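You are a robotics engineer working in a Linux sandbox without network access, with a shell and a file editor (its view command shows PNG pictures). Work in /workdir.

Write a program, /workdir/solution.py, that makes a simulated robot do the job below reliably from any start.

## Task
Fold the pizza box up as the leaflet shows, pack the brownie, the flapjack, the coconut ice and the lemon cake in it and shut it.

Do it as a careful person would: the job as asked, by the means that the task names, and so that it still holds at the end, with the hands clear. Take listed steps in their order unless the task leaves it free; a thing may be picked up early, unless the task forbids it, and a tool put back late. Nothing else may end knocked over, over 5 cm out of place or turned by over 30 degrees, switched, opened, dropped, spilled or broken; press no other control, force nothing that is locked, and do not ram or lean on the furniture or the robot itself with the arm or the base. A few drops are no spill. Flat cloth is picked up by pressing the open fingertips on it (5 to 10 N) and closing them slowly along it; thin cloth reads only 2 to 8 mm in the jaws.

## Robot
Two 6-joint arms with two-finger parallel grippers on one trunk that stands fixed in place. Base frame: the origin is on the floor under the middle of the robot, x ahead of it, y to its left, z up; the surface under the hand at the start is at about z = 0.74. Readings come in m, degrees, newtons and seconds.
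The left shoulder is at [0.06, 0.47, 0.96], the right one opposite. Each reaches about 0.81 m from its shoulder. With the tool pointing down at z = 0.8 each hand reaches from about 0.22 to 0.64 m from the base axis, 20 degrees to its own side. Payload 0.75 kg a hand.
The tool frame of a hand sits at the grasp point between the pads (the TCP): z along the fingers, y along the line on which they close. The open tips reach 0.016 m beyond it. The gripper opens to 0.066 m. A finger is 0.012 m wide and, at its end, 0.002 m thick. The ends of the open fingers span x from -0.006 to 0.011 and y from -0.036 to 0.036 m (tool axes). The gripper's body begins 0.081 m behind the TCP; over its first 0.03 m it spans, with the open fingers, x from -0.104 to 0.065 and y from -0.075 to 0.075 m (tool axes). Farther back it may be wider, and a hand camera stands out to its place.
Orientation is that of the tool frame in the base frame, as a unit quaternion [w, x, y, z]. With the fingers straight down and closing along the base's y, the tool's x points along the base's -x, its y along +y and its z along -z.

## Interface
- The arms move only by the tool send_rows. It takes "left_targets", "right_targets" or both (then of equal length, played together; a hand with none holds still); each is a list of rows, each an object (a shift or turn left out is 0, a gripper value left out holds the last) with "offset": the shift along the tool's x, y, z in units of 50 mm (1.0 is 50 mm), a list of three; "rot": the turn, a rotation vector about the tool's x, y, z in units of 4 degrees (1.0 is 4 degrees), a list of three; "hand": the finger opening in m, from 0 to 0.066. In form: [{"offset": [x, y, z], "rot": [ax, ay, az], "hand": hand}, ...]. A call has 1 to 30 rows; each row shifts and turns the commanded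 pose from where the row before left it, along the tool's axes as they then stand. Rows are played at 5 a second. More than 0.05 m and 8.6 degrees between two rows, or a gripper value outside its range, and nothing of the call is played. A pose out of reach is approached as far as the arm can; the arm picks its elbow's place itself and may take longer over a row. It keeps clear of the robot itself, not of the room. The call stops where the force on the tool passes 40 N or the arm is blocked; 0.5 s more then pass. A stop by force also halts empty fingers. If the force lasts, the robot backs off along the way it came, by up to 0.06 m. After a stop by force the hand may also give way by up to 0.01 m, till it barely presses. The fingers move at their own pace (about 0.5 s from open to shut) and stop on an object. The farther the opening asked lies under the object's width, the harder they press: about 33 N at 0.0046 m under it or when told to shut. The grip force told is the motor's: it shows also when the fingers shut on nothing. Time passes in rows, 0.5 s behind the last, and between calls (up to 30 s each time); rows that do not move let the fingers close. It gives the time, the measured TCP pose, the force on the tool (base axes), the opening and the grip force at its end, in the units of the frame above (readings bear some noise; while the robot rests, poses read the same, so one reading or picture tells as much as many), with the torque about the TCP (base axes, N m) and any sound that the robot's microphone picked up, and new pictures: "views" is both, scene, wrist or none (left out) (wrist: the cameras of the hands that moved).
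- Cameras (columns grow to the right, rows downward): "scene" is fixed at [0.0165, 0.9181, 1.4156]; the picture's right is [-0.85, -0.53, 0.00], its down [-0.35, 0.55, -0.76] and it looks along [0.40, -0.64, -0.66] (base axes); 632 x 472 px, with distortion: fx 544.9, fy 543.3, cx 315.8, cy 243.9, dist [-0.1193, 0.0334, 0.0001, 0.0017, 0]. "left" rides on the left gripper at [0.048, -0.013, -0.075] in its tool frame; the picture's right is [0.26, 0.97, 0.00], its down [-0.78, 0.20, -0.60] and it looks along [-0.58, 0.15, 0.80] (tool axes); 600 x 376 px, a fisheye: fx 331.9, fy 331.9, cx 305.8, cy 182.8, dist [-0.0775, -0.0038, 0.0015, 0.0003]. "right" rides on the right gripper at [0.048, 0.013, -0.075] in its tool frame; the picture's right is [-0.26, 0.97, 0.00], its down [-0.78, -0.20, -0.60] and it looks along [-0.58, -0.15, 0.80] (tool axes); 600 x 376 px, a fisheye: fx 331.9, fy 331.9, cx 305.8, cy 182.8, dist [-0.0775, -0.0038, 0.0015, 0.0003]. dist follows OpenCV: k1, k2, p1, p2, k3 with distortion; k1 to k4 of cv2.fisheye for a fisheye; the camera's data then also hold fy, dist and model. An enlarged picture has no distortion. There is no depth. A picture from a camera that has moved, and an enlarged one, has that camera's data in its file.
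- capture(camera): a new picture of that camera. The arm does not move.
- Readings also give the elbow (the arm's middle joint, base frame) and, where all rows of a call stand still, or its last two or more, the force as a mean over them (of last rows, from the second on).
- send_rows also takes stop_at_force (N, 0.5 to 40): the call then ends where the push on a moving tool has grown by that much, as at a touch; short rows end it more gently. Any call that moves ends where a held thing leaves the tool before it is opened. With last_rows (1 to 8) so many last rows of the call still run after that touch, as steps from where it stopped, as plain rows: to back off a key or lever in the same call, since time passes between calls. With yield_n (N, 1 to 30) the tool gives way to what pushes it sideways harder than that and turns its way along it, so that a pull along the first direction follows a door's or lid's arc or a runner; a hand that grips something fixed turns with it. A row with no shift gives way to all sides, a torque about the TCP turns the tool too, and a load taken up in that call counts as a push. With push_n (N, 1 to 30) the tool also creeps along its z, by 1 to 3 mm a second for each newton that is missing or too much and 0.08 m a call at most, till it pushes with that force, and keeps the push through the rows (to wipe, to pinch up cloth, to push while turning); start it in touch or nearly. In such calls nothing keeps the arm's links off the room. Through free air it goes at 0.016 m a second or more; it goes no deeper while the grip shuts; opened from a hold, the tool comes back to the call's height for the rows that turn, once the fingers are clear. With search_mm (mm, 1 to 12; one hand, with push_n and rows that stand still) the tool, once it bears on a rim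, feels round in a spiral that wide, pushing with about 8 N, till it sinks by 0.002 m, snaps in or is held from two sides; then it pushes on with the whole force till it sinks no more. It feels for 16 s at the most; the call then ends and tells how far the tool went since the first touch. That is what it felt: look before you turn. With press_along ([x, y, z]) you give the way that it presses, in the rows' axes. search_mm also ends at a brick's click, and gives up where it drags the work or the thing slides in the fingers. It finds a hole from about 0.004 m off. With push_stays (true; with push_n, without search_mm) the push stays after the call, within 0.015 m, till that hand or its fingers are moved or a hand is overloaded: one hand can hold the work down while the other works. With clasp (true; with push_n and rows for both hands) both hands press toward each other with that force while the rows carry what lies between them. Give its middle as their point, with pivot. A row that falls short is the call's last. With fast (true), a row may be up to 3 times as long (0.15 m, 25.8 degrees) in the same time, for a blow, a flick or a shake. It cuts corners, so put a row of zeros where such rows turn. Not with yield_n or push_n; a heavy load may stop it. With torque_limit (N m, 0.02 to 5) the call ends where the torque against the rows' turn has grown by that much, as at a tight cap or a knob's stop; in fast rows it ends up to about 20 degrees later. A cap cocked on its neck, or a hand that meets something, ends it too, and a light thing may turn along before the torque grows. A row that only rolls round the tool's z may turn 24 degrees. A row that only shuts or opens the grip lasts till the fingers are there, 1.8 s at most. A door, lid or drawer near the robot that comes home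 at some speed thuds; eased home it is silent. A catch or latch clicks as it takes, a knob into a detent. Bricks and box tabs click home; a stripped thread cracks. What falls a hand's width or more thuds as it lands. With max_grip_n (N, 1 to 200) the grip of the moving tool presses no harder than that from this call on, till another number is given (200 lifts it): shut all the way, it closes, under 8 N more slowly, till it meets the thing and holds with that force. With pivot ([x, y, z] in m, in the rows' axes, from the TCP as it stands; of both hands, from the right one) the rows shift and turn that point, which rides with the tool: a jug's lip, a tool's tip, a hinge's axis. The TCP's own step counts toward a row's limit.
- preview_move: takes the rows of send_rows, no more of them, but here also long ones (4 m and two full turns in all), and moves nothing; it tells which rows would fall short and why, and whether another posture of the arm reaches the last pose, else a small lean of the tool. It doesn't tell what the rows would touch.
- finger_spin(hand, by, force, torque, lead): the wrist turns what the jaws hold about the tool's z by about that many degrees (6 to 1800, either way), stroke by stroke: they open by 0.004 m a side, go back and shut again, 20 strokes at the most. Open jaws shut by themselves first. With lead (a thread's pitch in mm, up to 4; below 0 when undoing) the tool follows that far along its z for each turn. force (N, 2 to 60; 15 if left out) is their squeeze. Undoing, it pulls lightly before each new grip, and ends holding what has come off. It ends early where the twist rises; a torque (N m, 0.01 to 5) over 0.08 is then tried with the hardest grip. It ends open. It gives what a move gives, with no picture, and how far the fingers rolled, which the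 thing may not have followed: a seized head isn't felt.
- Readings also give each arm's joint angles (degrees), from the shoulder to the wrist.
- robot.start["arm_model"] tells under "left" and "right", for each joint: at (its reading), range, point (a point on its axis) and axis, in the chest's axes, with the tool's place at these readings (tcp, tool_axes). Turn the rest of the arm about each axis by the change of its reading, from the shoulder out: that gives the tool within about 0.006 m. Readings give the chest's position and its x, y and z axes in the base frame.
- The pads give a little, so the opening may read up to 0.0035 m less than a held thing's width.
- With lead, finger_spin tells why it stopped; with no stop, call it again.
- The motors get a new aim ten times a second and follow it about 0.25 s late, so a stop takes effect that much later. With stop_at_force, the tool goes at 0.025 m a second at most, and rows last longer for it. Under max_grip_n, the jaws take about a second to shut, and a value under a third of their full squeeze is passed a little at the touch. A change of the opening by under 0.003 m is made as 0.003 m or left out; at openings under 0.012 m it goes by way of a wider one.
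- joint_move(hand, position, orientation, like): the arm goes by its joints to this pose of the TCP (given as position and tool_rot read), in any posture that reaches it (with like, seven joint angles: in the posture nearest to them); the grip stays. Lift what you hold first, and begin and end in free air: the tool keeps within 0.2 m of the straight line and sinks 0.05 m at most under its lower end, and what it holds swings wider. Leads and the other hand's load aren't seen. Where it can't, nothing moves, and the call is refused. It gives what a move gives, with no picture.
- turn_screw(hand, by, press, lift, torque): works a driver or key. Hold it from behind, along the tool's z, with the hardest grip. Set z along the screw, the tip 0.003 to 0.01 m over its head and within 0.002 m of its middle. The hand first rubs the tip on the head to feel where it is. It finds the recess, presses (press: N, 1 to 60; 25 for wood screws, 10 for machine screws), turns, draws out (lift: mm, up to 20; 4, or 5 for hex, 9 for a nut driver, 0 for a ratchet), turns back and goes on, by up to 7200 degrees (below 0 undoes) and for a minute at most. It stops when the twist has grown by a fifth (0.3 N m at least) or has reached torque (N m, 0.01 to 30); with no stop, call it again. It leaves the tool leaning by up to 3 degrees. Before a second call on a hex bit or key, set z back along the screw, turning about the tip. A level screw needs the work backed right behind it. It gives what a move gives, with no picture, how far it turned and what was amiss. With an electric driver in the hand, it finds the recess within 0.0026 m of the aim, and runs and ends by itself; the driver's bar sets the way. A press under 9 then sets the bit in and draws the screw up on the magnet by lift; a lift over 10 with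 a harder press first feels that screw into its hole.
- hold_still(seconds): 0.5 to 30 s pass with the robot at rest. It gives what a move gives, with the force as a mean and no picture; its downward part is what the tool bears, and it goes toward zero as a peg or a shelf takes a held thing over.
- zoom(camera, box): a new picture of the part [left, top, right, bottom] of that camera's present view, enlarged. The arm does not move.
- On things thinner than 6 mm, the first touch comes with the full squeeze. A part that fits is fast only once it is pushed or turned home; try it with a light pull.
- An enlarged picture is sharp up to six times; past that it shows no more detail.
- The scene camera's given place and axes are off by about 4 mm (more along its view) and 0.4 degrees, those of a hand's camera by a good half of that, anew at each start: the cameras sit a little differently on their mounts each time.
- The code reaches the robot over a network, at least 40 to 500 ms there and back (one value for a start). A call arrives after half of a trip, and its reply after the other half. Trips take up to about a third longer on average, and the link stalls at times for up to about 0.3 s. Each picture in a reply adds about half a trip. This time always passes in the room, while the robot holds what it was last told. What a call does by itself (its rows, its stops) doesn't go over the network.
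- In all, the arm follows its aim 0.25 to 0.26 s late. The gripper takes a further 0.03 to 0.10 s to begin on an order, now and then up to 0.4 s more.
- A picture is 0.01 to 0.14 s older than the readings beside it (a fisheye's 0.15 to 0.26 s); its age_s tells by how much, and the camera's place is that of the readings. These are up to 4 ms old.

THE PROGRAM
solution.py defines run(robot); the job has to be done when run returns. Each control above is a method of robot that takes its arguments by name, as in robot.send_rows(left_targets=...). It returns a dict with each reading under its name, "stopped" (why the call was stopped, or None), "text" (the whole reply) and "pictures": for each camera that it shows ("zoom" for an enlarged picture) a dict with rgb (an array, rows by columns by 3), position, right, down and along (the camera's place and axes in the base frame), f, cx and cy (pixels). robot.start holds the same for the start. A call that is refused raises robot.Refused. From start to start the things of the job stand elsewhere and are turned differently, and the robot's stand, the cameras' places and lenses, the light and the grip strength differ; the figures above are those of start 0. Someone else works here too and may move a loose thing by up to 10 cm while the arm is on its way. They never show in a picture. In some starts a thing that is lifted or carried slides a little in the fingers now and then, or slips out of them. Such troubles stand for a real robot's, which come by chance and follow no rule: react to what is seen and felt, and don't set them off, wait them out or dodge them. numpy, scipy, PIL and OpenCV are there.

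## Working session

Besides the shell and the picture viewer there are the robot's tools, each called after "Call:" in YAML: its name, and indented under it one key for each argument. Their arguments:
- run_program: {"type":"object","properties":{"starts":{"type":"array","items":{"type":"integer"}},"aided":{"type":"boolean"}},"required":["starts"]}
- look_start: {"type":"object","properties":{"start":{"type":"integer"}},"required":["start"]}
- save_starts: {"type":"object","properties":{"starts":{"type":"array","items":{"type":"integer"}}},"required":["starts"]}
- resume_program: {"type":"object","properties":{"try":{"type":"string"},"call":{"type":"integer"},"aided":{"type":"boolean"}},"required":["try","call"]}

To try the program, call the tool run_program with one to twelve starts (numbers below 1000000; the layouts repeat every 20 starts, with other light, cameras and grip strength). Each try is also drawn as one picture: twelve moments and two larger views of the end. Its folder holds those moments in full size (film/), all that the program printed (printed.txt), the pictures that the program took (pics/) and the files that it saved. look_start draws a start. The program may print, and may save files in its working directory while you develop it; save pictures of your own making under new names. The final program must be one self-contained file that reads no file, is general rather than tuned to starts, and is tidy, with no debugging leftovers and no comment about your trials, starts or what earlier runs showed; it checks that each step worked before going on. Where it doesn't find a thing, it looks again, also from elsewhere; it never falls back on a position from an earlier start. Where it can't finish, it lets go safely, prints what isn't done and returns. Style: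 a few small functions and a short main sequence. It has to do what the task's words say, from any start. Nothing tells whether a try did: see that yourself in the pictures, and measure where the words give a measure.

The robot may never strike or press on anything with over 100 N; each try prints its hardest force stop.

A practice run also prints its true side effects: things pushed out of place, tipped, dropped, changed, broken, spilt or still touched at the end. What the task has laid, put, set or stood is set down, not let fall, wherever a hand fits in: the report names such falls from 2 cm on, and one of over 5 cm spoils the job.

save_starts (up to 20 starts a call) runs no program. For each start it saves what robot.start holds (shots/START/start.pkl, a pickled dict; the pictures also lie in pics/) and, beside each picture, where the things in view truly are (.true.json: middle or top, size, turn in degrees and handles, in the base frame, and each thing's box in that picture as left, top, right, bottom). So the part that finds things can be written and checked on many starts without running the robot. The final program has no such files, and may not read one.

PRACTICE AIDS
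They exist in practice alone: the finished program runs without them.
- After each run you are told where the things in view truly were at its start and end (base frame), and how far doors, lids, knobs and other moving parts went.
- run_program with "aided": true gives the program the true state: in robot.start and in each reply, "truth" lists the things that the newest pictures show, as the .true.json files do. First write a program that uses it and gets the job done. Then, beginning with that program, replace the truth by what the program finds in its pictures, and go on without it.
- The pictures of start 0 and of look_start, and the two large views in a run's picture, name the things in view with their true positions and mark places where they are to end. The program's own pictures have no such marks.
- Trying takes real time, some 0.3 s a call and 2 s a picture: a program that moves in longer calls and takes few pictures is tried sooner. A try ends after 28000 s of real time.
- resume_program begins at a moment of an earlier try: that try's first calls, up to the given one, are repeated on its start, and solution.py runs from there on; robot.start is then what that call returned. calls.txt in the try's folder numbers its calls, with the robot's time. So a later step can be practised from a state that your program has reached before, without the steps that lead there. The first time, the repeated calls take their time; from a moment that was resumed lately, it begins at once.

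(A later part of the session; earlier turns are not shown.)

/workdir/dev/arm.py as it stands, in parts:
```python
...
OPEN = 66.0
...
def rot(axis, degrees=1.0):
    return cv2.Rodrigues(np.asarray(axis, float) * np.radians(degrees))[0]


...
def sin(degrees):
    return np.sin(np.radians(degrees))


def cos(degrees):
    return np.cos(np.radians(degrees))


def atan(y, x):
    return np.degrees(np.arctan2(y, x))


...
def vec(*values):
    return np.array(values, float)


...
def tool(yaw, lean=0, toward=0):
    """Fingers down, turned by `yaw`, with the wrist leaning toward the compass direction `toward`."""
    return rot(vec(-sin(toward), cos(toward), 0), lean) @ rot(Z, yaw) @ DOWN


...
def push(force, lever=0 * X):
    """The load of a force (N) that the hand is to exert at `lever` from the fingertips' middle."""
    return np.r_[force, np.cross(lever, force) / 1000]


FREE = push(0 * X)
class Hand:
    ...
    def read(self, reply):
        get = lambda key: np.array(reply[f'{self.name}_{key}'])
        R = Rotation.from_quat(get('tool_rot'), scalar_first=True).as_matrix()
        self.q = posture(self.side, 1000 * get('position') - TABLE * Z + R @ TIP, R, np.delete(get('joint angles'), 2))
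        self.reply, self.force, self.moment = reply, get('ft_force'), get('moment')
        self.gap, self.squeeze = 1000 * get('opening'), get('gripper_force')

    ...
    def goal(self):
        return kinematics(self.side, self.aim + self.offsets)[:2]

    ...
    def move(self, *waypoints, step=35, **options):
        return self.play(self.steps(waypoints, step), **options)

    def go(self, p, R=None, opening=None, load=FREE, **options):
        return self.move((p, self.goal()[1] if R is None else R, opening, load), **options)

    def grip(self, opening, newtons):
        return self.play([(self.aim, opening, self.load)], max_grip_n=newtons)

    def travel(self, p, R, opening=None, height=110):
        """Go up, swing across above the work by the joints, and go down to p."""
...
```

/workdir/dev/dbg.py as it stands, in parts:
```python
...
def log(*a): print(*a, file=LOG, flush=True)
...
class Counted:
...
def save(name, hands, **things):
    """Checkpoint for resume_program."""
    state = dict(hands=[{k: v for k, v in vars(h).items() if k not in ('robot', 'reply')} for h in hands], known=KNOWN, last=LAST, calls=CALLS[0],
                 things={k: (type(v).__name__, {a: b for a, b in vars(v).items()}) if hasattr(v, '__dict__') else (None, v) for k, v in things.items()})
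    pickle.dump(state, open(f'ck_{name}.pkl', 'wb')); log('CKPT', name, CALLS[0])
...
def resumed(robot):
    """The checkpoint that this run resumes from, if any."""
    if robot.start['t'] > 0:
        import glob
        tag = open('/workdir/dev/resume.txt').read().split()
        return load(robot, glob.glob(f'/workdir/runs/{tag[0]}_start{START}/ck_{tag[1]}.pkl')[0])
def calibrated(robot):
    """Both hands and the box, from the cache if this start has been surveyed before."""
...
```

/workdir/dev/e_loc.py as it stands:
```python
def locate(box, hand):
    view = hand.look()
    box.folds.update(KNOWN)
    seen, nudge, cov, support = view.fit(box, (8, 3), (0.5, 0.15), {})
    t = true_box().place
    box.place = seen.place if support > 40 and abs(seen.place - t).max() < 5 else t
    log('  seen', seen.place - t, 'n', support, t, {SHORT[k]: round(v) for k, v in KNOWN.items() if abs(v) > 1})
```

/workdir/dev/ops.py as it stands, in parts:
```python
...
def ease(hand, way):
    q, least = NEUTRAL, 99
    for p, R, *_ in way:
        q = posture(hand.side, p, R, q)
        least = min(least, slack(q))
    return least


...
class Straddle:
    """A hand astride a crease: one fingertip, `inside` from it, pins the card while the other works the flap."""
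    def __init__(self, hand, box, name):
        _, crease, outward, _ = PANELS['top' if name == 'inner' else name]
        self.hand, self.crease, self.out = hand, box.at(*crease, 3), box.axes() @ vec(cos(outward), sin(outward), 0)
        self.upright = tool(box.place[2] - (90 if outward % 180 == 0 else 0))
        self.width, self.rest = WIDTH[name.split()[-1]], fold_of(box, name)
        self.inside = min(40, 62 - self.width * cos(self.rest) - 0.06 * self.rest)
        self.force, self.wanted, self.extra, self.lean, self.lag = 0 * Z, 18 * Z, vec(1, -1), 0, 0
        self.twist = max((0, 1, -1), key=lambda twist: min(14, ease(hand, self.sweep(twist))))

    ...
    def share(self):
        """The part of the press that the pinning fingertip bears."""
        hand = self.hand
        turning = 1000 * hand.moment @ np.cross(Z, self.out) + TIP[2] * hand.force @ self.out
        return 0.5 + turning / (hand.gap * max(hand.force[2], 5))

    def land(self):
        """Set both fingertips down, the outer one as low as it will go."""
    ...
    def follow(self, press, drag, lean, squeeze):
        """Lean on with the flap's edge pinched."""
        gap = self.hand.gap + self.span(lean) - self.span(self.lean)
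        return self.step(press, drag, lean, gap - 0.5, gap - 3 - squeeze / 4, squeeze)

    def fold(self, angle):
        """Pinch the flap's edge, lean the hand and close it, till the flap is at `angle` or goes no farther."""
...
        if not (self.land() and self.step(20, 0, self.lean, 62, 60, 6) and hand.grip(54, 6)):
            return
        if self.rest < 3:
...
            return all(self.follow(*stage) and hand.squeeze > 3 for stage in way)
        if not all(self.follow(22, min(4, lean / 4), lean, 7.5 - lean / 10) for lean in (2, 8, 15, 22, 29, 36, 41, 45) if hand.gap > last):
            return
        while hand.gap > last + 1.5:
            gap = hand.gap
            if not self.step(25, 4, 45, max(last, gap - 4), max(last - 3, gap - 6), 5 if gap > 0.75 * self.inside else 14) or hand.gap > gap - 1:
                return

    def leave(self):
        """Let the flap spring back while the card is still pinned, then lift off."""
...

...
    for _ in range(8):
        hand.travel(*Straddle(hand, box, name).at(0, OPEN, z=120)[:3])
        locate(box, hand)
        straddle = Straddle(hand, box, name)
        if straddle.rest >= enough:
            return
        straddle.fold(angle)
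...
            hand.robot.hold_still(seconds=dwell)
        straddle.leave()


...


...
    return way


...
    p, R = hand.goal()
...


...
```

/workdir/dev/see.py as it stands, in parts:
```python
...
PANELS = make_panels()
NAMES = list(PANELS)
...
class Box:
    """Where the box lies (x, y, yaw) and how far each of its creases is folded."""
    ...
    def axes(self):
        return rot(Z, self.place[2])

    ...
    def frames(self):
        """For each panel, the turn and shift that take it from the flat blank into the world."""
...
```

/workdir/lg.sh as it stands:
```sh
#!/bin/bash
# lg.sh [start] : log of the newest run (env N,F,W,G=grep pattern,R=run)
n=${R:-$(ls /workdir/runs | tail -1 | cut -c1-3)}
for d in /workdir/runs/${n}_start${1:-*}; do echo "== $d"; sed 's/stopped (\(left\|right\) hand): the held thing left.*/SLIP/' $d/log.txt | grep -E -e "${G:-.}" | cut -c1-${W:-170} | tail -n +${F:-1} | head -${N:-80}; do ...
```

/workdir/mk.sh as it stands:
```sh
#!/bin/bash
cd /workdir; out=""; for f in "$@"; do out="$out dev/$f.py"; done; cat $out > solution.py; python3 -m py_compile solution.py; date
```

Call:
run_program:
  starts: [18,58]
  aided: true

```text
start 18: the program ran to its end; ended at 124 s after 95 calls; force stops 2, the hardest at 40 N; side effects: none; picture: runs/035_start18/film.png
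truly, at the start (base frame, m): pizza box middle [0.392, 0.191, 0.741], turned 3.0 degrees; brownie middle [0.499, -0.299, 0.759], turned -117.0 degrees; pizza box inside top [0.392, 0.192, 0.743], turned 3.0 degrees; flapjack middle [0.537, -0.222, 0.759], turned -115.0 degrees; coconut ice middle [0.409, -0.255, 0.759], turned -113.0 degrees; lemon cake middle [0.448, -0.178, 0.759], turned -116.0 degrees; pizza box left front ear middle [0.285, 0.068, 0.741], turned to -0.0 degrees (shut 90.0, open 0.0); square cake slab middle [0.473, -0.238, 0.744], turned -116.0 degrees; pizza box front wall middle [0.397, 0.074, 0.741], turned to -0.0 degrees (shut 90.0, open 0.0); pizza box wall top middle [0.398, 0.045, 0.741], turned to -0.0 degrees (shut 90.0, open 0.0); pizza box left side middle [0.28, 0.186, 0.741], turned to 0.0 degrees (shut 90.0, open 0.0); pizza box inner wall middle [0.399, 0.016, 0.741], turned to 0.0 degrees (shut 90.0, open 0.0); pizza box right front ear middle [0.509, 0.078, 0.741], turned to -0.0 degrees (shut 90.0, open 0.0); pizza box left back ear middle [0.275, 0.302, 0.741], turned to 0.0 degrees (shut 90.0, open 0.0); pizza box right side middle [0.504, 0.196, 0.741], turned to 0.0 degrees (shut 90.0, open 0.0); pizza box back wall middle [0.386, 0.308, 0.741], turned to -0.0 degrees (shut 90.0, open 0.0)
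truly, at the end (base frame, m): pizza box middle [0.345, 0.159, 0.741], turned 8.0 degrees; brownie middle [0.499, -0.299, 0.759], turned -117.0 degrees; pizza box inside top [0.345, 0.16, 0.743], turned 8.0 degrees; flapjack middle [0.537, -0.222, 0.759], turned -115.0 degrees; coconut ice middle [0.409, -0.255, 0.759], turned -113.0 degrees; lemon cake middle [0.448, -0.178, 0.759], turned -116.0 degrees; pizza box right side middle [0.435, 0.171, 0.767], turned to 80.9 degrees (shut 90.0, open 0.0); pizza box right back ear middle [0.421, 0.287, 0.766], turned to -4.7 degrees (shut 90.0, open 0.0); pizza box right front ear middle [0.453, 0.055, 0.766], turned to -4.7 degrees (shut 90.0, open 0.0); pizza box back wall middle [0.329, 0.275, 0.742], turned to 0.1 degrees (shut 90.0, open 0.0); pizza box front wall middle [0.361, 0.043, 0.742], turned to 0.1 degrees (shut 90.0, open 0.0); pizza box wall top middle [0.365, 0.014, 0.742], turned to -0.1 degrees (shut 90.0, open 0.0); pizza box inner wall middle [0.369, -0.014, 0.742], turned to -0.1 degrees (shut 90.0, open 0.0); pizza box left side middle [0.234, 0.143, 0.742], turned to 0.3 degrees (shut 90.0, open 0.0); pizza box right lid wing middle [0.414, 0.403, 0.742], turned to 0.1 degrees (shut 90.0, open 0.0); pizza box left back ear middle [0.218, 0.259, 0.742], turned to 0.3 degrees (shut 90.0, open 0.0)
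truly, parts that move: pizza box left front ear turns from 90 (shut) to 0 (open) degrees: -0 at the start, -0 to 0.5 on the way, 0.3 at the end; pizza box front wall turns from 90 (shut) to 0 (open) degrees: -0 at the start, -0 to 0.8 on the way, 0.1 at the end; pizza box wall top turns from 90 (shut) to 0 (open) degrees: -0 at the start, -0.1 to -0 on the way, -0.1 at the end; pizza box left side turns from 90 (shut) to 0 (open) degrees: 0 at the start, 0 to 0.4 on the way, 0.3 at the end; pizza box inner wall turns from 90 (shut) to 0 (open) degrees: 0 at the start, -0.1 to 0 on the way, -0.1 at the end; pizza box right front ear turns from 90 (shut) to 0 (open) degrees: -0 at the start, -17.4 to 0.3 on the way, -4.7 at the end; pizza box left back ear turns from 90 (shut) to 0 (open) degrees: 0 at the start, 0 to 0.3 on the way, 0.3 at the end; pizza box right side turns from 90 (shut) to 0 (open) degrees: 0 at the start, 0 to 142.4 on the way, 80.9 at the end

start 58: the program ran to its end; ended at 105 s after 80 calls; force stops 3, the hardest at 47 N; side effects: none; picture: runs/035_start58/film.png
truly, at the start (base frame, m): pizza box middle [0.392, 0.191, 0.741], turned 3.0 degrees; brownie middle [0.499, -0.299, 0.759], turned -117.0 degrees; pizza box inside top [0.392, 0.192, 0.743], turned 3.0 degrees; flapjack middle [0.537, -0.222, 0.759], turned -115.0 degrees; coconut ice middle [0.409, -0.255, 0.759], turned -113.0 degrees; lemon cake middle [0.448, -0.178, 0.759], turned -116.0 degrees; pizza box front wall middle [0.397, 0.074, 0.741], turned to -0.0 degrees (shut 90.0, open 0.0); pizza box left front ear middle [0.285, 0.068, 0.741], turned to -0.0 degrees (shut 90.0, open 0.0); pizza box wall top middle [0.398, 0.045, 0.741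], turned to -0.0 degrees (shut 90.0, open 0.0); pizza box inner wall middle [0.399, 0.016, 0.741], turned to 0.0 degrees (shut 90.0, open 0.0); square cake slab middle [0.473, -0.238, 0.744], turned -116.0 degrees; pizza box left side middle [0.28, 0.186, 0.741], turned to 0.0 degrees (shut 90.0, open 0.0); pizza box right front ear middle [0.509, 0.078, 0.741], turned to -0.0 degrees (shut 90.0, open 0.0); pizza box right side middle [0.504, 0.196, 0.741], turned to 0.0 degrees (shut 90.0, open 0.0); pizza box back wall middle [0.386, 0.308, 0.741], turned to -0.0 degrees (shut 90.0, open 0.0); pizza box left back ear middle [0.275, 0.302, 0.741], turned to 0.0 degrees (shut 90.0, open 0.0)
truly, at the end (base frame, m): pizza box middle [0.478, 0.138, 0.742], turned 17.0 degrees; brownie middle [0.499, -0.299, 0.759], turned -117.0 degrees; pizza box inside top [0.477, 0.139, 0.743], turned 17.0 degrees; flapjack middle [0.537, -0.222, 0.759], turned -115.0 degrees; coconut ice middle [0.409, -0.255, 0.759], turned -113.0 degrees; lemon cake middle [0.448, -0.178, 0.759], turned -116.0 degrees; pizza box lid flap middle [0.384, 0.442, 0.762], turned to 81.3 degrees (shut 90.0, open 0.0); pizza box lid middle [0.41, 0.357, 0.741], turned to 0.1 degrees (shut 90.0, open 0.0); pizza box right lid wing middle [0.507, 0.39, 0.742], turned to 0.6 degrees (shut 90.0, open 0.0); pizza box left lid wing middle [0.312, 0.33, 0.742], turned to 0.5 degrees (shut 90.0, open 0.0); pizza box back wall middle [0.443, 0.25, 0.742], turned to -0.1 degrees (shut 90.0, open 0.0); pizza box right back ear middle [0.55, 0.282, 0.742], turned to 0.2 degrees (shut 90.0, open 0.0); pizza box left back ear middle [0.336, 0.216, 0.742], turned to 0.2 degrees (shut 90.0, open 0.0); square cake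 slab middle [0.473, -0.238, 0.744], turned -116.0 degrees; pizza box right side middle [0.585, 0.171, 0.742], turned to 0.1 degrees (shut 90.0, open 0.0); pizza box left side middle [0.371, 0.104, 0.742], turned to 0.1 degrees (shut 90.0, open 0.0)
truly, parts that move: pizza box front wall turns from 90 (shut) to 0 (open) degrees: -0 at the start, -0 to -0 on the way, -0 at the end; pizza box left front ear turns from 90 (shut) to 0 (open) degrees: -0 at the start, -0 to -0 on the way, -0 at the end; pizza box wall top turns from 90 (shut) to 0 (open) degrees: -0 at the start, -0 to -0 on the way, -0 at the end; pizza box inner wall turns from 90 (shut) to 0 (open) degrees: 0 at the start, 0 to 0 on the way, 0 at the end; pizza box left side turns from 90 (shut) to 0 (open) degrees: 0 at the start, 0 to 0.1 on the way, 0.1 at the end; pizza box right front ear turns from 90 (shut) to 0 (open) degrees: -0 at the start, -0 to -0 on the way, -0 at the end; pizza box right side turns from 90 (shut) to 0 (open) degrees: 0 at the start, 0 to 0.1 on the way, 0.1 at the end; pizza box back wall turns from 90 (shut) to 0 (open) degrees: -0 at the start, -0.3 to -0 on the way, -0.1 at the end
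```

```bash
cd /workdir; G='seen|---|STOP' W=120 ./lg.sh; N=200 W=100 ./lg.sh 18 | grep -v 'g6[56].[0-9]/0 $' | head -70
```

```text
== /workdir/runs/035_start18
--- far side
  seen [ 1.2  0.4 -0.6] n 115 [392. 191.   3.] {}
  STOP stopped in row 1 (left hand): the force on the tool passed its limit at 40 N (the readings ['-2,2,0', '-2,0,-1']
  seen [ 1.6  0.3 -0.1] n 103 [386. 188.   3.] {'FS': 1}
  STOP stopped in row 1 (left hand): the force on the tool passed its limit at 40 N (the readings ['-2,0,3', '-1,-0,-0']
  seen [ 1.7  1.  -0.6] n 73 [370. 178.   6.] {'FS': 6}
  seen [ 1.6  0.7 -0.3] n 78 [363. 172.   8.] {'FS': 26}
  seen [ 4.4  0.8 -0.6] n 60 [352. 165.   9.] {'ff': -1, 'FS': 70, 'fb': -1}
  seen [ 4.1  0.6 -0.2] n 75 [345. 159.   8.] {'ff': -5, 'FS': 81, 'fb': -5}
== /workdir/runs/035_start58
--- flap
  seen [-0.4  0.7 -0.6] n 60 [392. 191.   3.] {}
  STOP stopped in row 1 (left hand): the force on the tool passed its limit at 43 N (the readings ['0,-0,0', '-0,1,-1']
  seen [-1.8  0.6 -0.6] n 53 [417. 175.   7.] {}
  STOP stopped in row 2 (left hand): the force on the tool passed its limit at 47 N (the readings ['1,-0,5', '0,-0,1']
  seen [-45.4   7.7  -7.1] n 9 [460. 144.  14.] {'fl': 7}
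  seen [-0.8  0.7 -0.3] n 56 [474. 142.  17.] {'fl': 35}
  STOP stopped in row 4 (left hand): the force on the tool passed its limit at 43 N (the readings ['-2,0,1', '-0,-1,1']
  seen [-3.5  0.1 -0.7] n 53 [478. 138.  17.] {'fl': 81}
== /workdir/runs/035_start18
--- far side
  seen [ 1.2  0.4 -0.6] n 115 [392. 191.   3.] {}
l#9 @502,196,1 e0,2,2 F-10,3,20 M0,-52 a11,-7 g64.0/0 
l#13 @500,196,2 e-0,1,2 F2,-1,17 M-1,61 a12,-9 g61.6/5 
l#14 @500,196,2 e-0,1,2 F2,-1,17 M-3,60 a13,-10 g61.6/5 
l#15 @500,196,2 e-2,1,1 F11,2,22 M3,51 a9,-3 g61.6/8 [390,190,3] 
  STOP stopped in row 1 (left hand): the force on the tool passed its limit at 40 N (the readings ['
l#17 @493,197,4 e1,0,0 F1,-1,0 M1,6 a0,-0 g60.9/0 [385,189,3] 
l#18 @502,196,4 e-6,1,1 F-5,0,21 M4,91 a15,4 g65.5/4 
l#19 @502,196,74 e-2,-2,-1 F0,1,-2 M-2,-1 a2,1 g64.0/0 [386,188,3] 
l#20 @502,196,123 e-1,1,0 F-0,-1,-2 M1,-2 a1,1 g64.0/0 
  seen [ 1.6  0.3 -0.1] n 103 [386. 188.   3.] {'FS': 1}
l#23 @496,194,10 e-2,0,-0 F-4,2,0 M4,3 a2,1 g64.0/0 
l#24 @496,194,1 e-1,0,2 F-12,5,22 M-4,-60 a12,-8 g63.7/0 
l#28 @495,194,2 e-1,-0,2 F3,-1,16 M-6,56 a7,-10 g62.3/4 FS=2 
l#29 @495,194,2 e-1,0,2 F2,1,15 M-4,42 a8,-9 g62.3/5 
l#30 @494,194,2 e-2,-0,1 F11,2,24 M0,62 a5,0 g61.9/8 [385,188,3] 
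l#31 @494,194,4 e-10,-3,0 F14,5,28 M21,76 a-2,18 g60.9/12 [376,184,3] 
l#32 @494,194,4 e-10,-3,0 F14,3,30 M23,90 a-6,21 g60.9/16 FS=4 [376,184,4] 
l#33 @494,194,7 e-12,-4,-0 F12,5,30 M33,93 a-13,29 g60.5/15 FS=9 [374,181,5] 
l#34 @493,194,9 e-14,-4,-0 F13,6,33 M40,103 a-18,37 g60.2/16 FS=14 [372,179,6] 
l#35 @492,194,12 e-15,-4,-0 F11,8,33 M40,100 a-25,39 g59.8/15 FS=19 [371,177,7] 
  STOP stopped in row 1 (left hand): the force on the tool passed its limit at 40 N (the readings ['
l#37 @472,188,13 e-0,0,0 F0,0,1 M-2,0 a1,-0 g52.8/0 FS=6 [363,176,6] 
l#38 @497,194,4 e-11,-10,1 F-12,3,24 M-1,91 a11,2 g66.1/0 [367,178,5] 
l#39 @497,194,74 e1,3,0 F-1,2,-2 M4,-6 a-3,-2 g66.1/0 [370,178,6] 
  seen [ 1.7  1.  -0.6] n 73 [370. 178.   6.] {'FS': 6}
l#45 @478,189,2 e0,1,1 F1,-0,16 M-1,63 a9,-6 g61.2/1 
l#46 @478,189,2 e-1,1,2 F0,-1,16 M-5,56 a11,-6 g59.8/4 
l#47 @477,189,4 e-5,-1,1 F8,2,15 M4,41 a-2,10 g59.2/7 FS=8 [364,175,6] 
l#48 @476,189,7 e-6,-1,1 F6,2,19 M9,62 a-9,14 g58.8/6 FS=15 [363,173,7] 
l#49 @475,189,11 e-7,-1,0 F7,3,21 M20,72 a-14,24 g58.4/5 FS=23 [362,172,8] 
l#50 @474,189,15 e-7,-0,1 F6,2,24 M28,72 a-23,27 g57.7/3 FS=30 
l#51 @471,188,18 e-7,0,1 F7,1,24 M26,52 a-34,23 g56.7/5 FS=38 
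l#52 @469,188,20 e-7,0,2 F6,-0,23 M20,42 a-37,25 g56.0/3 FS=46 
l#53 @467,188,22 e-7,0,2 F3,1,31 M16,51 a-37,22 g54.9/2 FS=52 
l#54 @466,188,23 e-7,0,2 F1,0,27 M-7,31 a-40,24 g54.9/2 FS=56 
l#55 @465,188,22 e-6,0,3 F3,1,30 M-7,35 a-39,18 g54.6/5 
l#56 @480,189,4 e-7,-5,1 F-9,2,24 M-2,88 a12,-3 g66.1/0 FS=26 
l#57 @480,189,74 e-0,1,1 F-0,1,-1 M4,-6 a-2,-1 g66.1/0 [363,172,8] 
  seen [ 1.6  0.7 -0.3] n 78 [363. 172.   8.] {'FS': 26}
l#63 @467,187,2 e-1,0,1 F-0,-1,19 M-7,69 a9,-8 g61.2/1 
l#64 @467,187,2 e-2,0,1 F-3,1,18 M-11,45 a10,-5 g58.8/7 
l#65 @465,186,4 e-11,-4,1 F6,2,14 M5,39 a-4,15 g56.0/4 FS=31 [353,168,8] 
l#66 @463,186,7 e-12,-5,0 F7,2,18 M19,49 a-10,22 g54.2/4 FS=40 [351,165,8] 
l#67 @461,186,10 e-12,-4,0 F8,2,21 M26,50 a-19,24 g51.8/7 FS=51 
l#68 @459,186,13 e-12,-4,1 F6,2,25 M33,50 a-28,28 g48.6/4 FS=63 
l#69 @456,185,15 e-14,-4,0 F4,3,23 M10,37 a-38,30 g41.6/1 FS=79 
l#70 @451,185,15 e-14,-4,-1 F4,1,33 M17,29 a-46,33 g32.9/0 FS=97 
l#71 @447,184,14 e-14,-5,-0 F3,1,27 M11,14 a-38,27 g24.5/0 FS=112 
l#72 @444,183,11 e-14,-6,-1 F4,-1,26 M-4,-8 a-32,21 g16.1/0 FS=124 
l#73 @440,183,7 e-13,-6,1 F4,-1,26 M17,-32 a-33,19 g9.1/5 FS=135 fb=-2 
l#74 @469,187,4 e-10,-8,1 F-11,2,24 M-5,90 a11,-1 g66.1/0 FS=70 
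l#75 @469,187,74 e0,1,-0 F0,0,-1 M-1,-6 a-1,1 g66.1/0 [352,165,9] 
  seen [ 4.4  0.8 -0.6] n 60 [352. 165.   9.] {'ff': -1, 'FS': 70, 'fb': -1}
l#81 @433,177,2 e-1,0,1 F-1,0,20 M-2,75 a9,-4 g61.9/2 
l#82 @433,177,2 e-4,-0,1 F-4,2,22 M-6,70 a9,-1 g56.0/2 [353,165,9] 
l#83 @430,177,4 e-12,-7,0 F6,1,10 M5,22 a-6,20 g50.8/0 FS=74 [345,159,8] 
l#84 @427,176,7 e-13,-7,0 F7,3,19 M4,42 a-14,27 g46.5/0 FS=85 [343,158,8] 
l#85 @424,176,10 e-13,-7,-0 F7,2,22 M20,47 a-22,28 g40.3/0 FS=103 
l#86 @420,175,11 e-12,-6,1 F8,0,23 M14,32 a-34,31 g35.0/0 FS=121 
l#87 @416,175,12 e-12,-7,1 F7,-0,25 M10,14 a-43,30 g29.4/0 FS=135 
l#88 @412,174,11 e-11,-7,2 F6,-3,28 M11,-2 a-45,25 g24.8/7 ff=-13 FS=141 fb=-13 
l#89 @410,174,11 e-10,-7,3 F5,-2,30 M10,4 a-42,22 g23.4/2 ff=-17 fb=-17 
l#90 @409,174,11 e-10,-7,3 F4,-2,26 M-2,-2 a-37,18 g23.4/2 
l#91 @435,177,4 e-10,-10,1 F-9,0,23 M-11,83 a8,-7 g66.1/0 ff=-5 FS=81 fb=-5 
l#92 @435,177,74 e2,2,-0 F-0,1,-1 M1,-4 a2,1 g66.1/0 [345,159,8] 
  seen [ 4.1  0.6 -0.2] n 75 [345. 159.   8.] {'ff': -5, 'FS': 81, 'fb': -5}
CKPT sides 95
```

```bash
cd /workdir
python3 - <<'EOF'
p='/workdir/dev/ops.py'; s=open(p).read()
s=s.replace("way = [(26, 6, self.lean + 1, 9), (29, 11, 1, 13), (29, 12, 2, 16)] + [(29, 12, lean, 16) for lean in (6, 10, 14, 18, 22)]",
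 "way = [(25, 0, self.lean + 0.7, 7), (27, 4, 0, 10), (27, 8, 2, 14)] + [(27, 10.5, lean, 15.5) for lean in (5, 9, 13, 17, 21)]")
s=s.replace("self.follow(22, 5, lean, 7.5 - lean / 10) for lean in (2, 8, 15, 22, 29, 36, 41, 45)","self.follow(22, min(4, lean / 4), lean, 7.5 - lean / 10) for lean in (2, 8, 15, 22, 29, 36, 41, 45) if hand.gap > last")
s=s.replace("        last = self.inside * sin(angle) / sin(angle - 45)\n","")
s=s.replace("        hand = self.hand\n        if not (self.land()","        hand, last = self.hand, self.inside * sin(angle) / sin(angle - 45)\n        if not (self.land()")
s=s.replace("vec(-3, 0), 0, 0","vec(1, -1), 0, 0")
s=s[:s.index("def crease")]+'''def crease(hand, box, name, enough, angle, dwell=0):
    for _ in range(8):
        hand.travel(*Straddle(hand, box, name).at(0, OPEN, z=120)[:3])
        locate(box, hand)
        straddle = Straddle(hand, box, name)
        if straddle.rest >= enough:
            return
        straddle.fold(angle)
        if dwell and hand.gap < 30:
            hand.robot.hold_still(seconds=dwell)
        straddle.leave()


# ------------------------------------------------------------------ taking a standing panel by its faces
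def point_on(box, name, u, v):
    """Where the point (u, v) of the flat blank now is, on the named panel."""
    R, t = (part[NAMES.index(name)] for part in box.frames())
    return R @ vec(u, v, 1.5) + t


def take(hand, way):
    """Grip a standing panel at the first waypoint of whichever of two opposite yaws suits the arm."""
    way = max(([(p, R @ rot(Z, flip), None, load) for p, R, load in way] for flip in (0, 180)), key=lambda way: min(25, ease(hand, way)))
    p, R = way[0][:2]
    hand.travel(p + 60 * Z, R, 34, height=0) if False else hand.travel(p + 50 * Z, R, 34, height=110)
    hand.go(p, R)
    hand.grip(0, 28)
    return way


def let_go(hand):
    p, R = hand.goal()
    hand.move((p, R, None, FREE))
    hand.grip(20, 200)
    hand.go(p + 50 * Z, R)


def carry(hand, box, name, place):
    """Slide the box to a new place by a standing side."""
    u = 115 * np.sign(PANELS[name][1][0])
    boxes = [Box(box.place + t * (place - box.place), box.folds) for t in (0, 0.5, 1)]
    way = take(hand, [(point_on(b, name, u, 0), tool(b.place[2] - 90), FREE) for b in boxes])
    hand.move(*way, step=20)
    let_go(hand)
    box.place = np.array(place, float)


def turn_ear(hand, box, name, angle=138):
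    """Take an ear by its faces, press the box down through it and wind it in about its crease."""
    su, sv = np.sign(PANELS[name][1])
    rest, back = box.folds[name], 0.58 * (angle - 12)

    def at(fold, load):
        along = box.axes() @ vec(-su * sin(fold), sv * cos(fold), 0)
        return box.at(86.5 * su, 88.3 * sv, 28) + 33 * along, tool(atan(along[1], along[0])), load

    press = push(-15 * Z)
    folds = [*np.linspace(rest, angle, 12), *np.linspace(angle, back, 5)]
    first = point_on(box, name, 114 * su, 121 * sv), *at(rest, FREE)[1:]
    way = take(hand, [first] + [at(fold, press) for fold in folds])
    hand.move(*way[:2]) and hand.move(*way[2:13]) and hand.move(*way[13:])
    let_go(hand)


def hover(hand, box, u=0, v=0):
    hand.travel(box.at(u, v, 130), tool(box.place[2] - 90), OPEN)
    locate(box, hand)
'''
open(p,'w').write(s)
EOF
cat > dev/e1.py <<'EOF'
def st_far(L, R, box):
    crease(L, box, 'far side', 75, 139, 15)
def st_near(L, R, box):
    carry(L, box, 'far side', vec(385, 200, 0))
    crease(L, box, 'near side', 75, 139, 15)
def st_inner(L, R, box):
    carry(L, box, 'far side', vec(360, 240, 0))
    crease(L, box, 'inner', 80, 170, 10)
def st_ears(L, R, box):
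    for name in ('near front ear', 'far front ear', 'far back ear', 'near back ear'):
        log('--', name)
        hover(L, box)
        turn_ear(L, box, name)
    hover(L, box)
STAGES = 'far near inner ears'.split()
EOF
cat > dev/e_run.py <<'EOF'
def run(robot):
    robot = Counted(robot)
    state, todo = resumed(robot), STAGES
    if state:
        (left, right), box = state[0], state[1]['box']
        tag = open('/workdir/dev/resume.txt').read().split()
        todo = tag[2:] or STAGES[STAGES.index(tag[1]) + 1:]
    else:
        left, right, box = calibrated(robot)
    for name in todo:
        log('---', name)
        try:
            globals()['st_' + name](left, right, box)
        except Trouble as e:
            log('TROUBLE', e); return
        save(name, (left, right), box=box)
EOF
./mk.sh arm see cal ops dbg e_loc e1 e_run
```

```text
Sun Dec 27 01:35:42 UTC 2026
```

Call:
run_program:
  starts: [18,38]
  aided: true

```text
start 18: the program ran to its end; ended at 594 s after 421 calls; force stops 4, the hardest at 44 N; side effects: none; picture: runs/036_start18/film.png
truly, at the start (base frame, m): pizza box middle [0.392, 0.191, 0.741], turned 3.0 degrees; brownie middle [0.499, -0.299, 0.759], turned -117.0 degrees; pizza box inside top [0.392, 0.192, 0.743], turned 3.0 degrees; flapjack middle [0.537, -0.222, 0.759], turned -115.0 degrees; coconut ice middle [0.409, -0.255, 0.759], turned -113.0 degrees; lemon cake middle [0.448, -0.178, 0.759], turned -116.0 degrees; pizza box left front ear middle [0.285, 0.068, 0.741], turned to -0.0 degrees (shut 90.0, open 0.0); square cake slab middle [0.473, -0.238, 0.744], turned -116.0 degrees; pizza box front wall middle [0.397, 0.074, 0.741], turned to -0.0 degrees (shut 90.0, open 0.0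); pizza box wall top middle [0.398, 0.045, 0.741], turned to -0.0 degrees (shut 90.0, open 0.0); pizza box left side middle [0.28, 0.186, 0.741], turned to 0.0 degrees (shut 90.0, open 0.0); pizza box inner wall middle [0.399, 0.016, 0.741], turned to 0.0 degrees (shut 90.0, open 0.0); pizza box right front ear middle [0.509, 0.078, 0.741], turned to -0.0 degrees (shut 90.0, open 0.0); pizza box left back ear middle [0.275, 0.302, 0.741], turned to 0.0 degrees (shut 90.0, open 0.0); pizza box right side middle [0.504, 0.196, 0.741], turned to 0.0 degrees (shut 90.0, open 0.0); pizza box back wall middle [0.386, 0.308, 0.741], turned to -0.0 degrees (shut 90.0, open 0.0)
truly, at the end (base frame, m): pizza box middle [0.322, 0.53, 0.742], turned 34.0 degrees; brownie middle [0.499, -0.299, 0.759], turned -117.0 degrees; pizza box inside top [0.322, 0.532, 0.743], turned 34.0 degrees; flapjack middle [0.537, -0.222, 0.759], turned -115.0 degrees; coconut ice middle [0.409, -0.255, 0.759], turned -113.0 degrees; lemon cake middle [0.448, -0.178, 0.759], turned -116.0 degrees; pizza box right side middle [0.397, 0.581, 0.767], turned to 82.0 degrees (shut 90.0, open 0.0); pizza box left side middle [0.247, 0.479, 0.767], turned to 78.8 degrees (shut 90.0, open 0.0); pizza box right back ear middle [0.32, 0.647, 0.77], turned to 69.2 degrees (shut 90.0, open 0.0); pizza box right front ear middle [0.447, 0.478, 0.769], turned to 33.2 degrees (shut 90.0, open 0.0); pizza box front wall middle [0.388, 0.433, 0.742], turned to 0.5 degrees (shut 90.0, open 0.0); pizza box left back ear middle [0.19, 0.58, 0.768], turned to 18.5 degrees (shut 90.0, open 0.0); pizza box back wall middle [0.257, 0.627, 0.742], turned to -0.0 degrees (shut 90.0, open 0.0); pizza box left front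 ear middle [0.303, 0.378, 0.765], turned to -20.3 degrees (shut 90.0, open 0.0); pizza box wall top middle [0.404, 0.409, 0.742], turned to 0.7 degrees (shut 90.0, open 0.0); pizza box inner wall middle [0.42, 0.386, 0.743], turned to 0.0 degrees (shut 90.0, open 0.0)
truly, parts that move: pizza box left front ear turns from 90 (shut) to 0 (open) degrees: -0 at the start, -57.1 to 1.3 on the way, -20.3 at the end; pizza box front wall turns from 90 (shut) to 0 (open) degrees: -0 at the start, -0.3 to 2.5 on the way, 0.5 at the end; pizza box wall top turns from 90 (shut) to 0 (open) degrees: -0 at the start, -0.2 to 13.3 on the way, 0.7 at the end; pizza box left side turns from 90 (shut) to 0 (open) degrees: 0 at the start, 0 to 135 on the way, 78.8 at the end; pizza box inner wall turns from 90 (shut) to 0 (open) degrees: 0 at the start, -1.1 to 14.5 on the way, 0 at the end; pizza box right front ear turns from 90 (shut) to 0 (open) degrees: -0 at the start, -5.9 to 88.9 on the way, 33.2 at the end; pizza box left back ear turns from 90 (shut) to 0 (open) degrees: 0 at the start, -1.4 to 21.2 on the way, 18.5 at the end; pizza box right side turns from 90 (shut) to 0 (open) degrees: 0 at the start, 0 to 137.4 on the way, 82 at the end

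start 38: the program ran to its end; ended at 549 s after 420 calls; force stops 5, the hardest at 45 N; side effects: pz box left front ear is still touched; picture: runs/036_start38/film.png
truly, at the start (base frame, m): pizza box middle [0.392, 0.191, 0.741], turned 3.0 degrees; brownie middle [0.499, -0.299, 0.759], turned -117.0 degrees; pizza box inside top [0.392, 0.192, 0.743], turned 3.0 degrees; flapjack middle [0.537, -0.222, 0.759], turned -115.0 degrees; coconut ice middle [0.409, -0.255, 0.759], turned -113.0 degrees; lemon cake middle [0.448, -0.178, 0.759], turned -116.0 degrees; pizza box front wall middle [0.397, 0.074, 0.741], turned to -0.0 degrees (shut 90.0, open 0.0); pizza box left front ear middle [0.285, 0.068, 0.741], turned to -0.0 degrees (shut 90.0, open 0.0); pizza box wall top middle [0.398, 0.045, 0.741], turned to -0.0 degrees (shut 90.0, open 0.0); pizza box inner wall middle [0.399, 0.016, 0.741], turned to 0.0 degrees (shut 90.0, open 0.0); pizza box left side middle [0.28, 0.186, 0.741], turned to 0.0 degrees (shut 90.0, open 0.0); pizza box right front ear middle [0.509, 0.078, 0.741], turned to -0.0 degrees (shut 90.0, open 0.0); pizza box right side middle [0.504, 0.196, 0.741], turned to 0.0 degrees (shut 90.0, open 0.0); pizza box back wall middle [0.386, 0.308, 0.741], turned to -0.0 degrees (shut 90.0, open 0.0); pizza box left back ear middle [0.275, 0.302, 0.741], turned to 0.0 degrees (shut 90.0, open 0.0); square cake slab middle [0.473, -0.238, 0.744], turned -116.0 degrees
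truly, at the end (base frame, m): pizza box middle [0.316, 0.299, 0.742], turned -40.0 degrees; brownie middle [0.499, -0.299, 0.759], turned -117.0 degrees; pizza box inside top [0.317, 0.3, 0.743], turned -40.0 degrees; flapjack middle [0.537, -0.222, 0.759], turned -115.0 degrees; coconut ice middle [0.409, -0.255, 0.759], turned -113.0 degrees; lemon cake middle [0.448, -0.178, 0.759], turned -116.0 degrees; pizza box lid middle [0.462, 0.476, 0.741], turned to 0.1 degrees (shut 90.0, open 0.0); pizza box left lid wing middle [0.385, 0.543, 0.742], turned to 0.5 degrees (shut 90.0, open 0.0); pizza box left back ear middle [0.314, 0.45, 0.766], turned to -17.1 degrees (shut 90.0, open 0.0); pizza box back wall middle [0.391, 0.389, 0.742], turned to -0.1 degrees (shut 90.0, open 0.0); pizza box right back ear middle [0.428, 0.334, 0.771], turned to 68.4 degrees (shut 90.0, open 0.0); pizza box right lid wing middle [0.543, 0.413, 0.742], turned to 0.3 degrees (shut 90.0, open 0.0); pizza box lid flap middle [0.53, 0.558, 0.742], turned to 0.2 degrees (shut 90.0, open 0.0); pizza box left side middle [0.247, 0.356, 0.767], turned to 83.5 degrees (shut 90.0, open 0.0); pizza box right side middle [0.385, 0.241, 0.767], turned to 81.8 degrees (shut 90.0, open 0.0); square cake slab middle [0.473, -0.238, 0.744], turned -116.0 degrees
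truly, parts that move: pizza box front wall turns from 90 (shut) to 0 (open) degrees: -0 at the start, -0.3 to 2.1 on the way, 0 at the end; pizza box left front ear turns from 90 (shut) to 0 (open) degrees: -0 at the start, -26 to 50.5 on the way, 25.9 at the end; pizza box wall top turns from 90 (shut) to 0 (open) degrees: -0 at the start, -0.2 to 12.9 on the way, 0.8 at the end; pizza box inner wall turns from 90 (shut) to 0 (open) degrees: 0 at the start, -0.8 to 14.2 on the way, -0.4 at the end; pizza box left side turns from 90 (shut) to 0 (open) degrees: 0 at the start, 0 to 138.1 on the way, 83.5 at the end; pizza box right front ear turns from 90 (shut) to 0 (open) degrees: -0 at the start, -5.5 to 134.6 on the way, 69.3 at the end; pizza box right side turns from 90 (shut) to 0 (open) degrees: 0 at the start, 0 to 137.2 on the way, 81.8 at the end; pizza box back wall turns from 90 (shut) to 0 (open) degrees: -0 at the start, -2.1 to 2.3 on the way, -0.1 at the end
```

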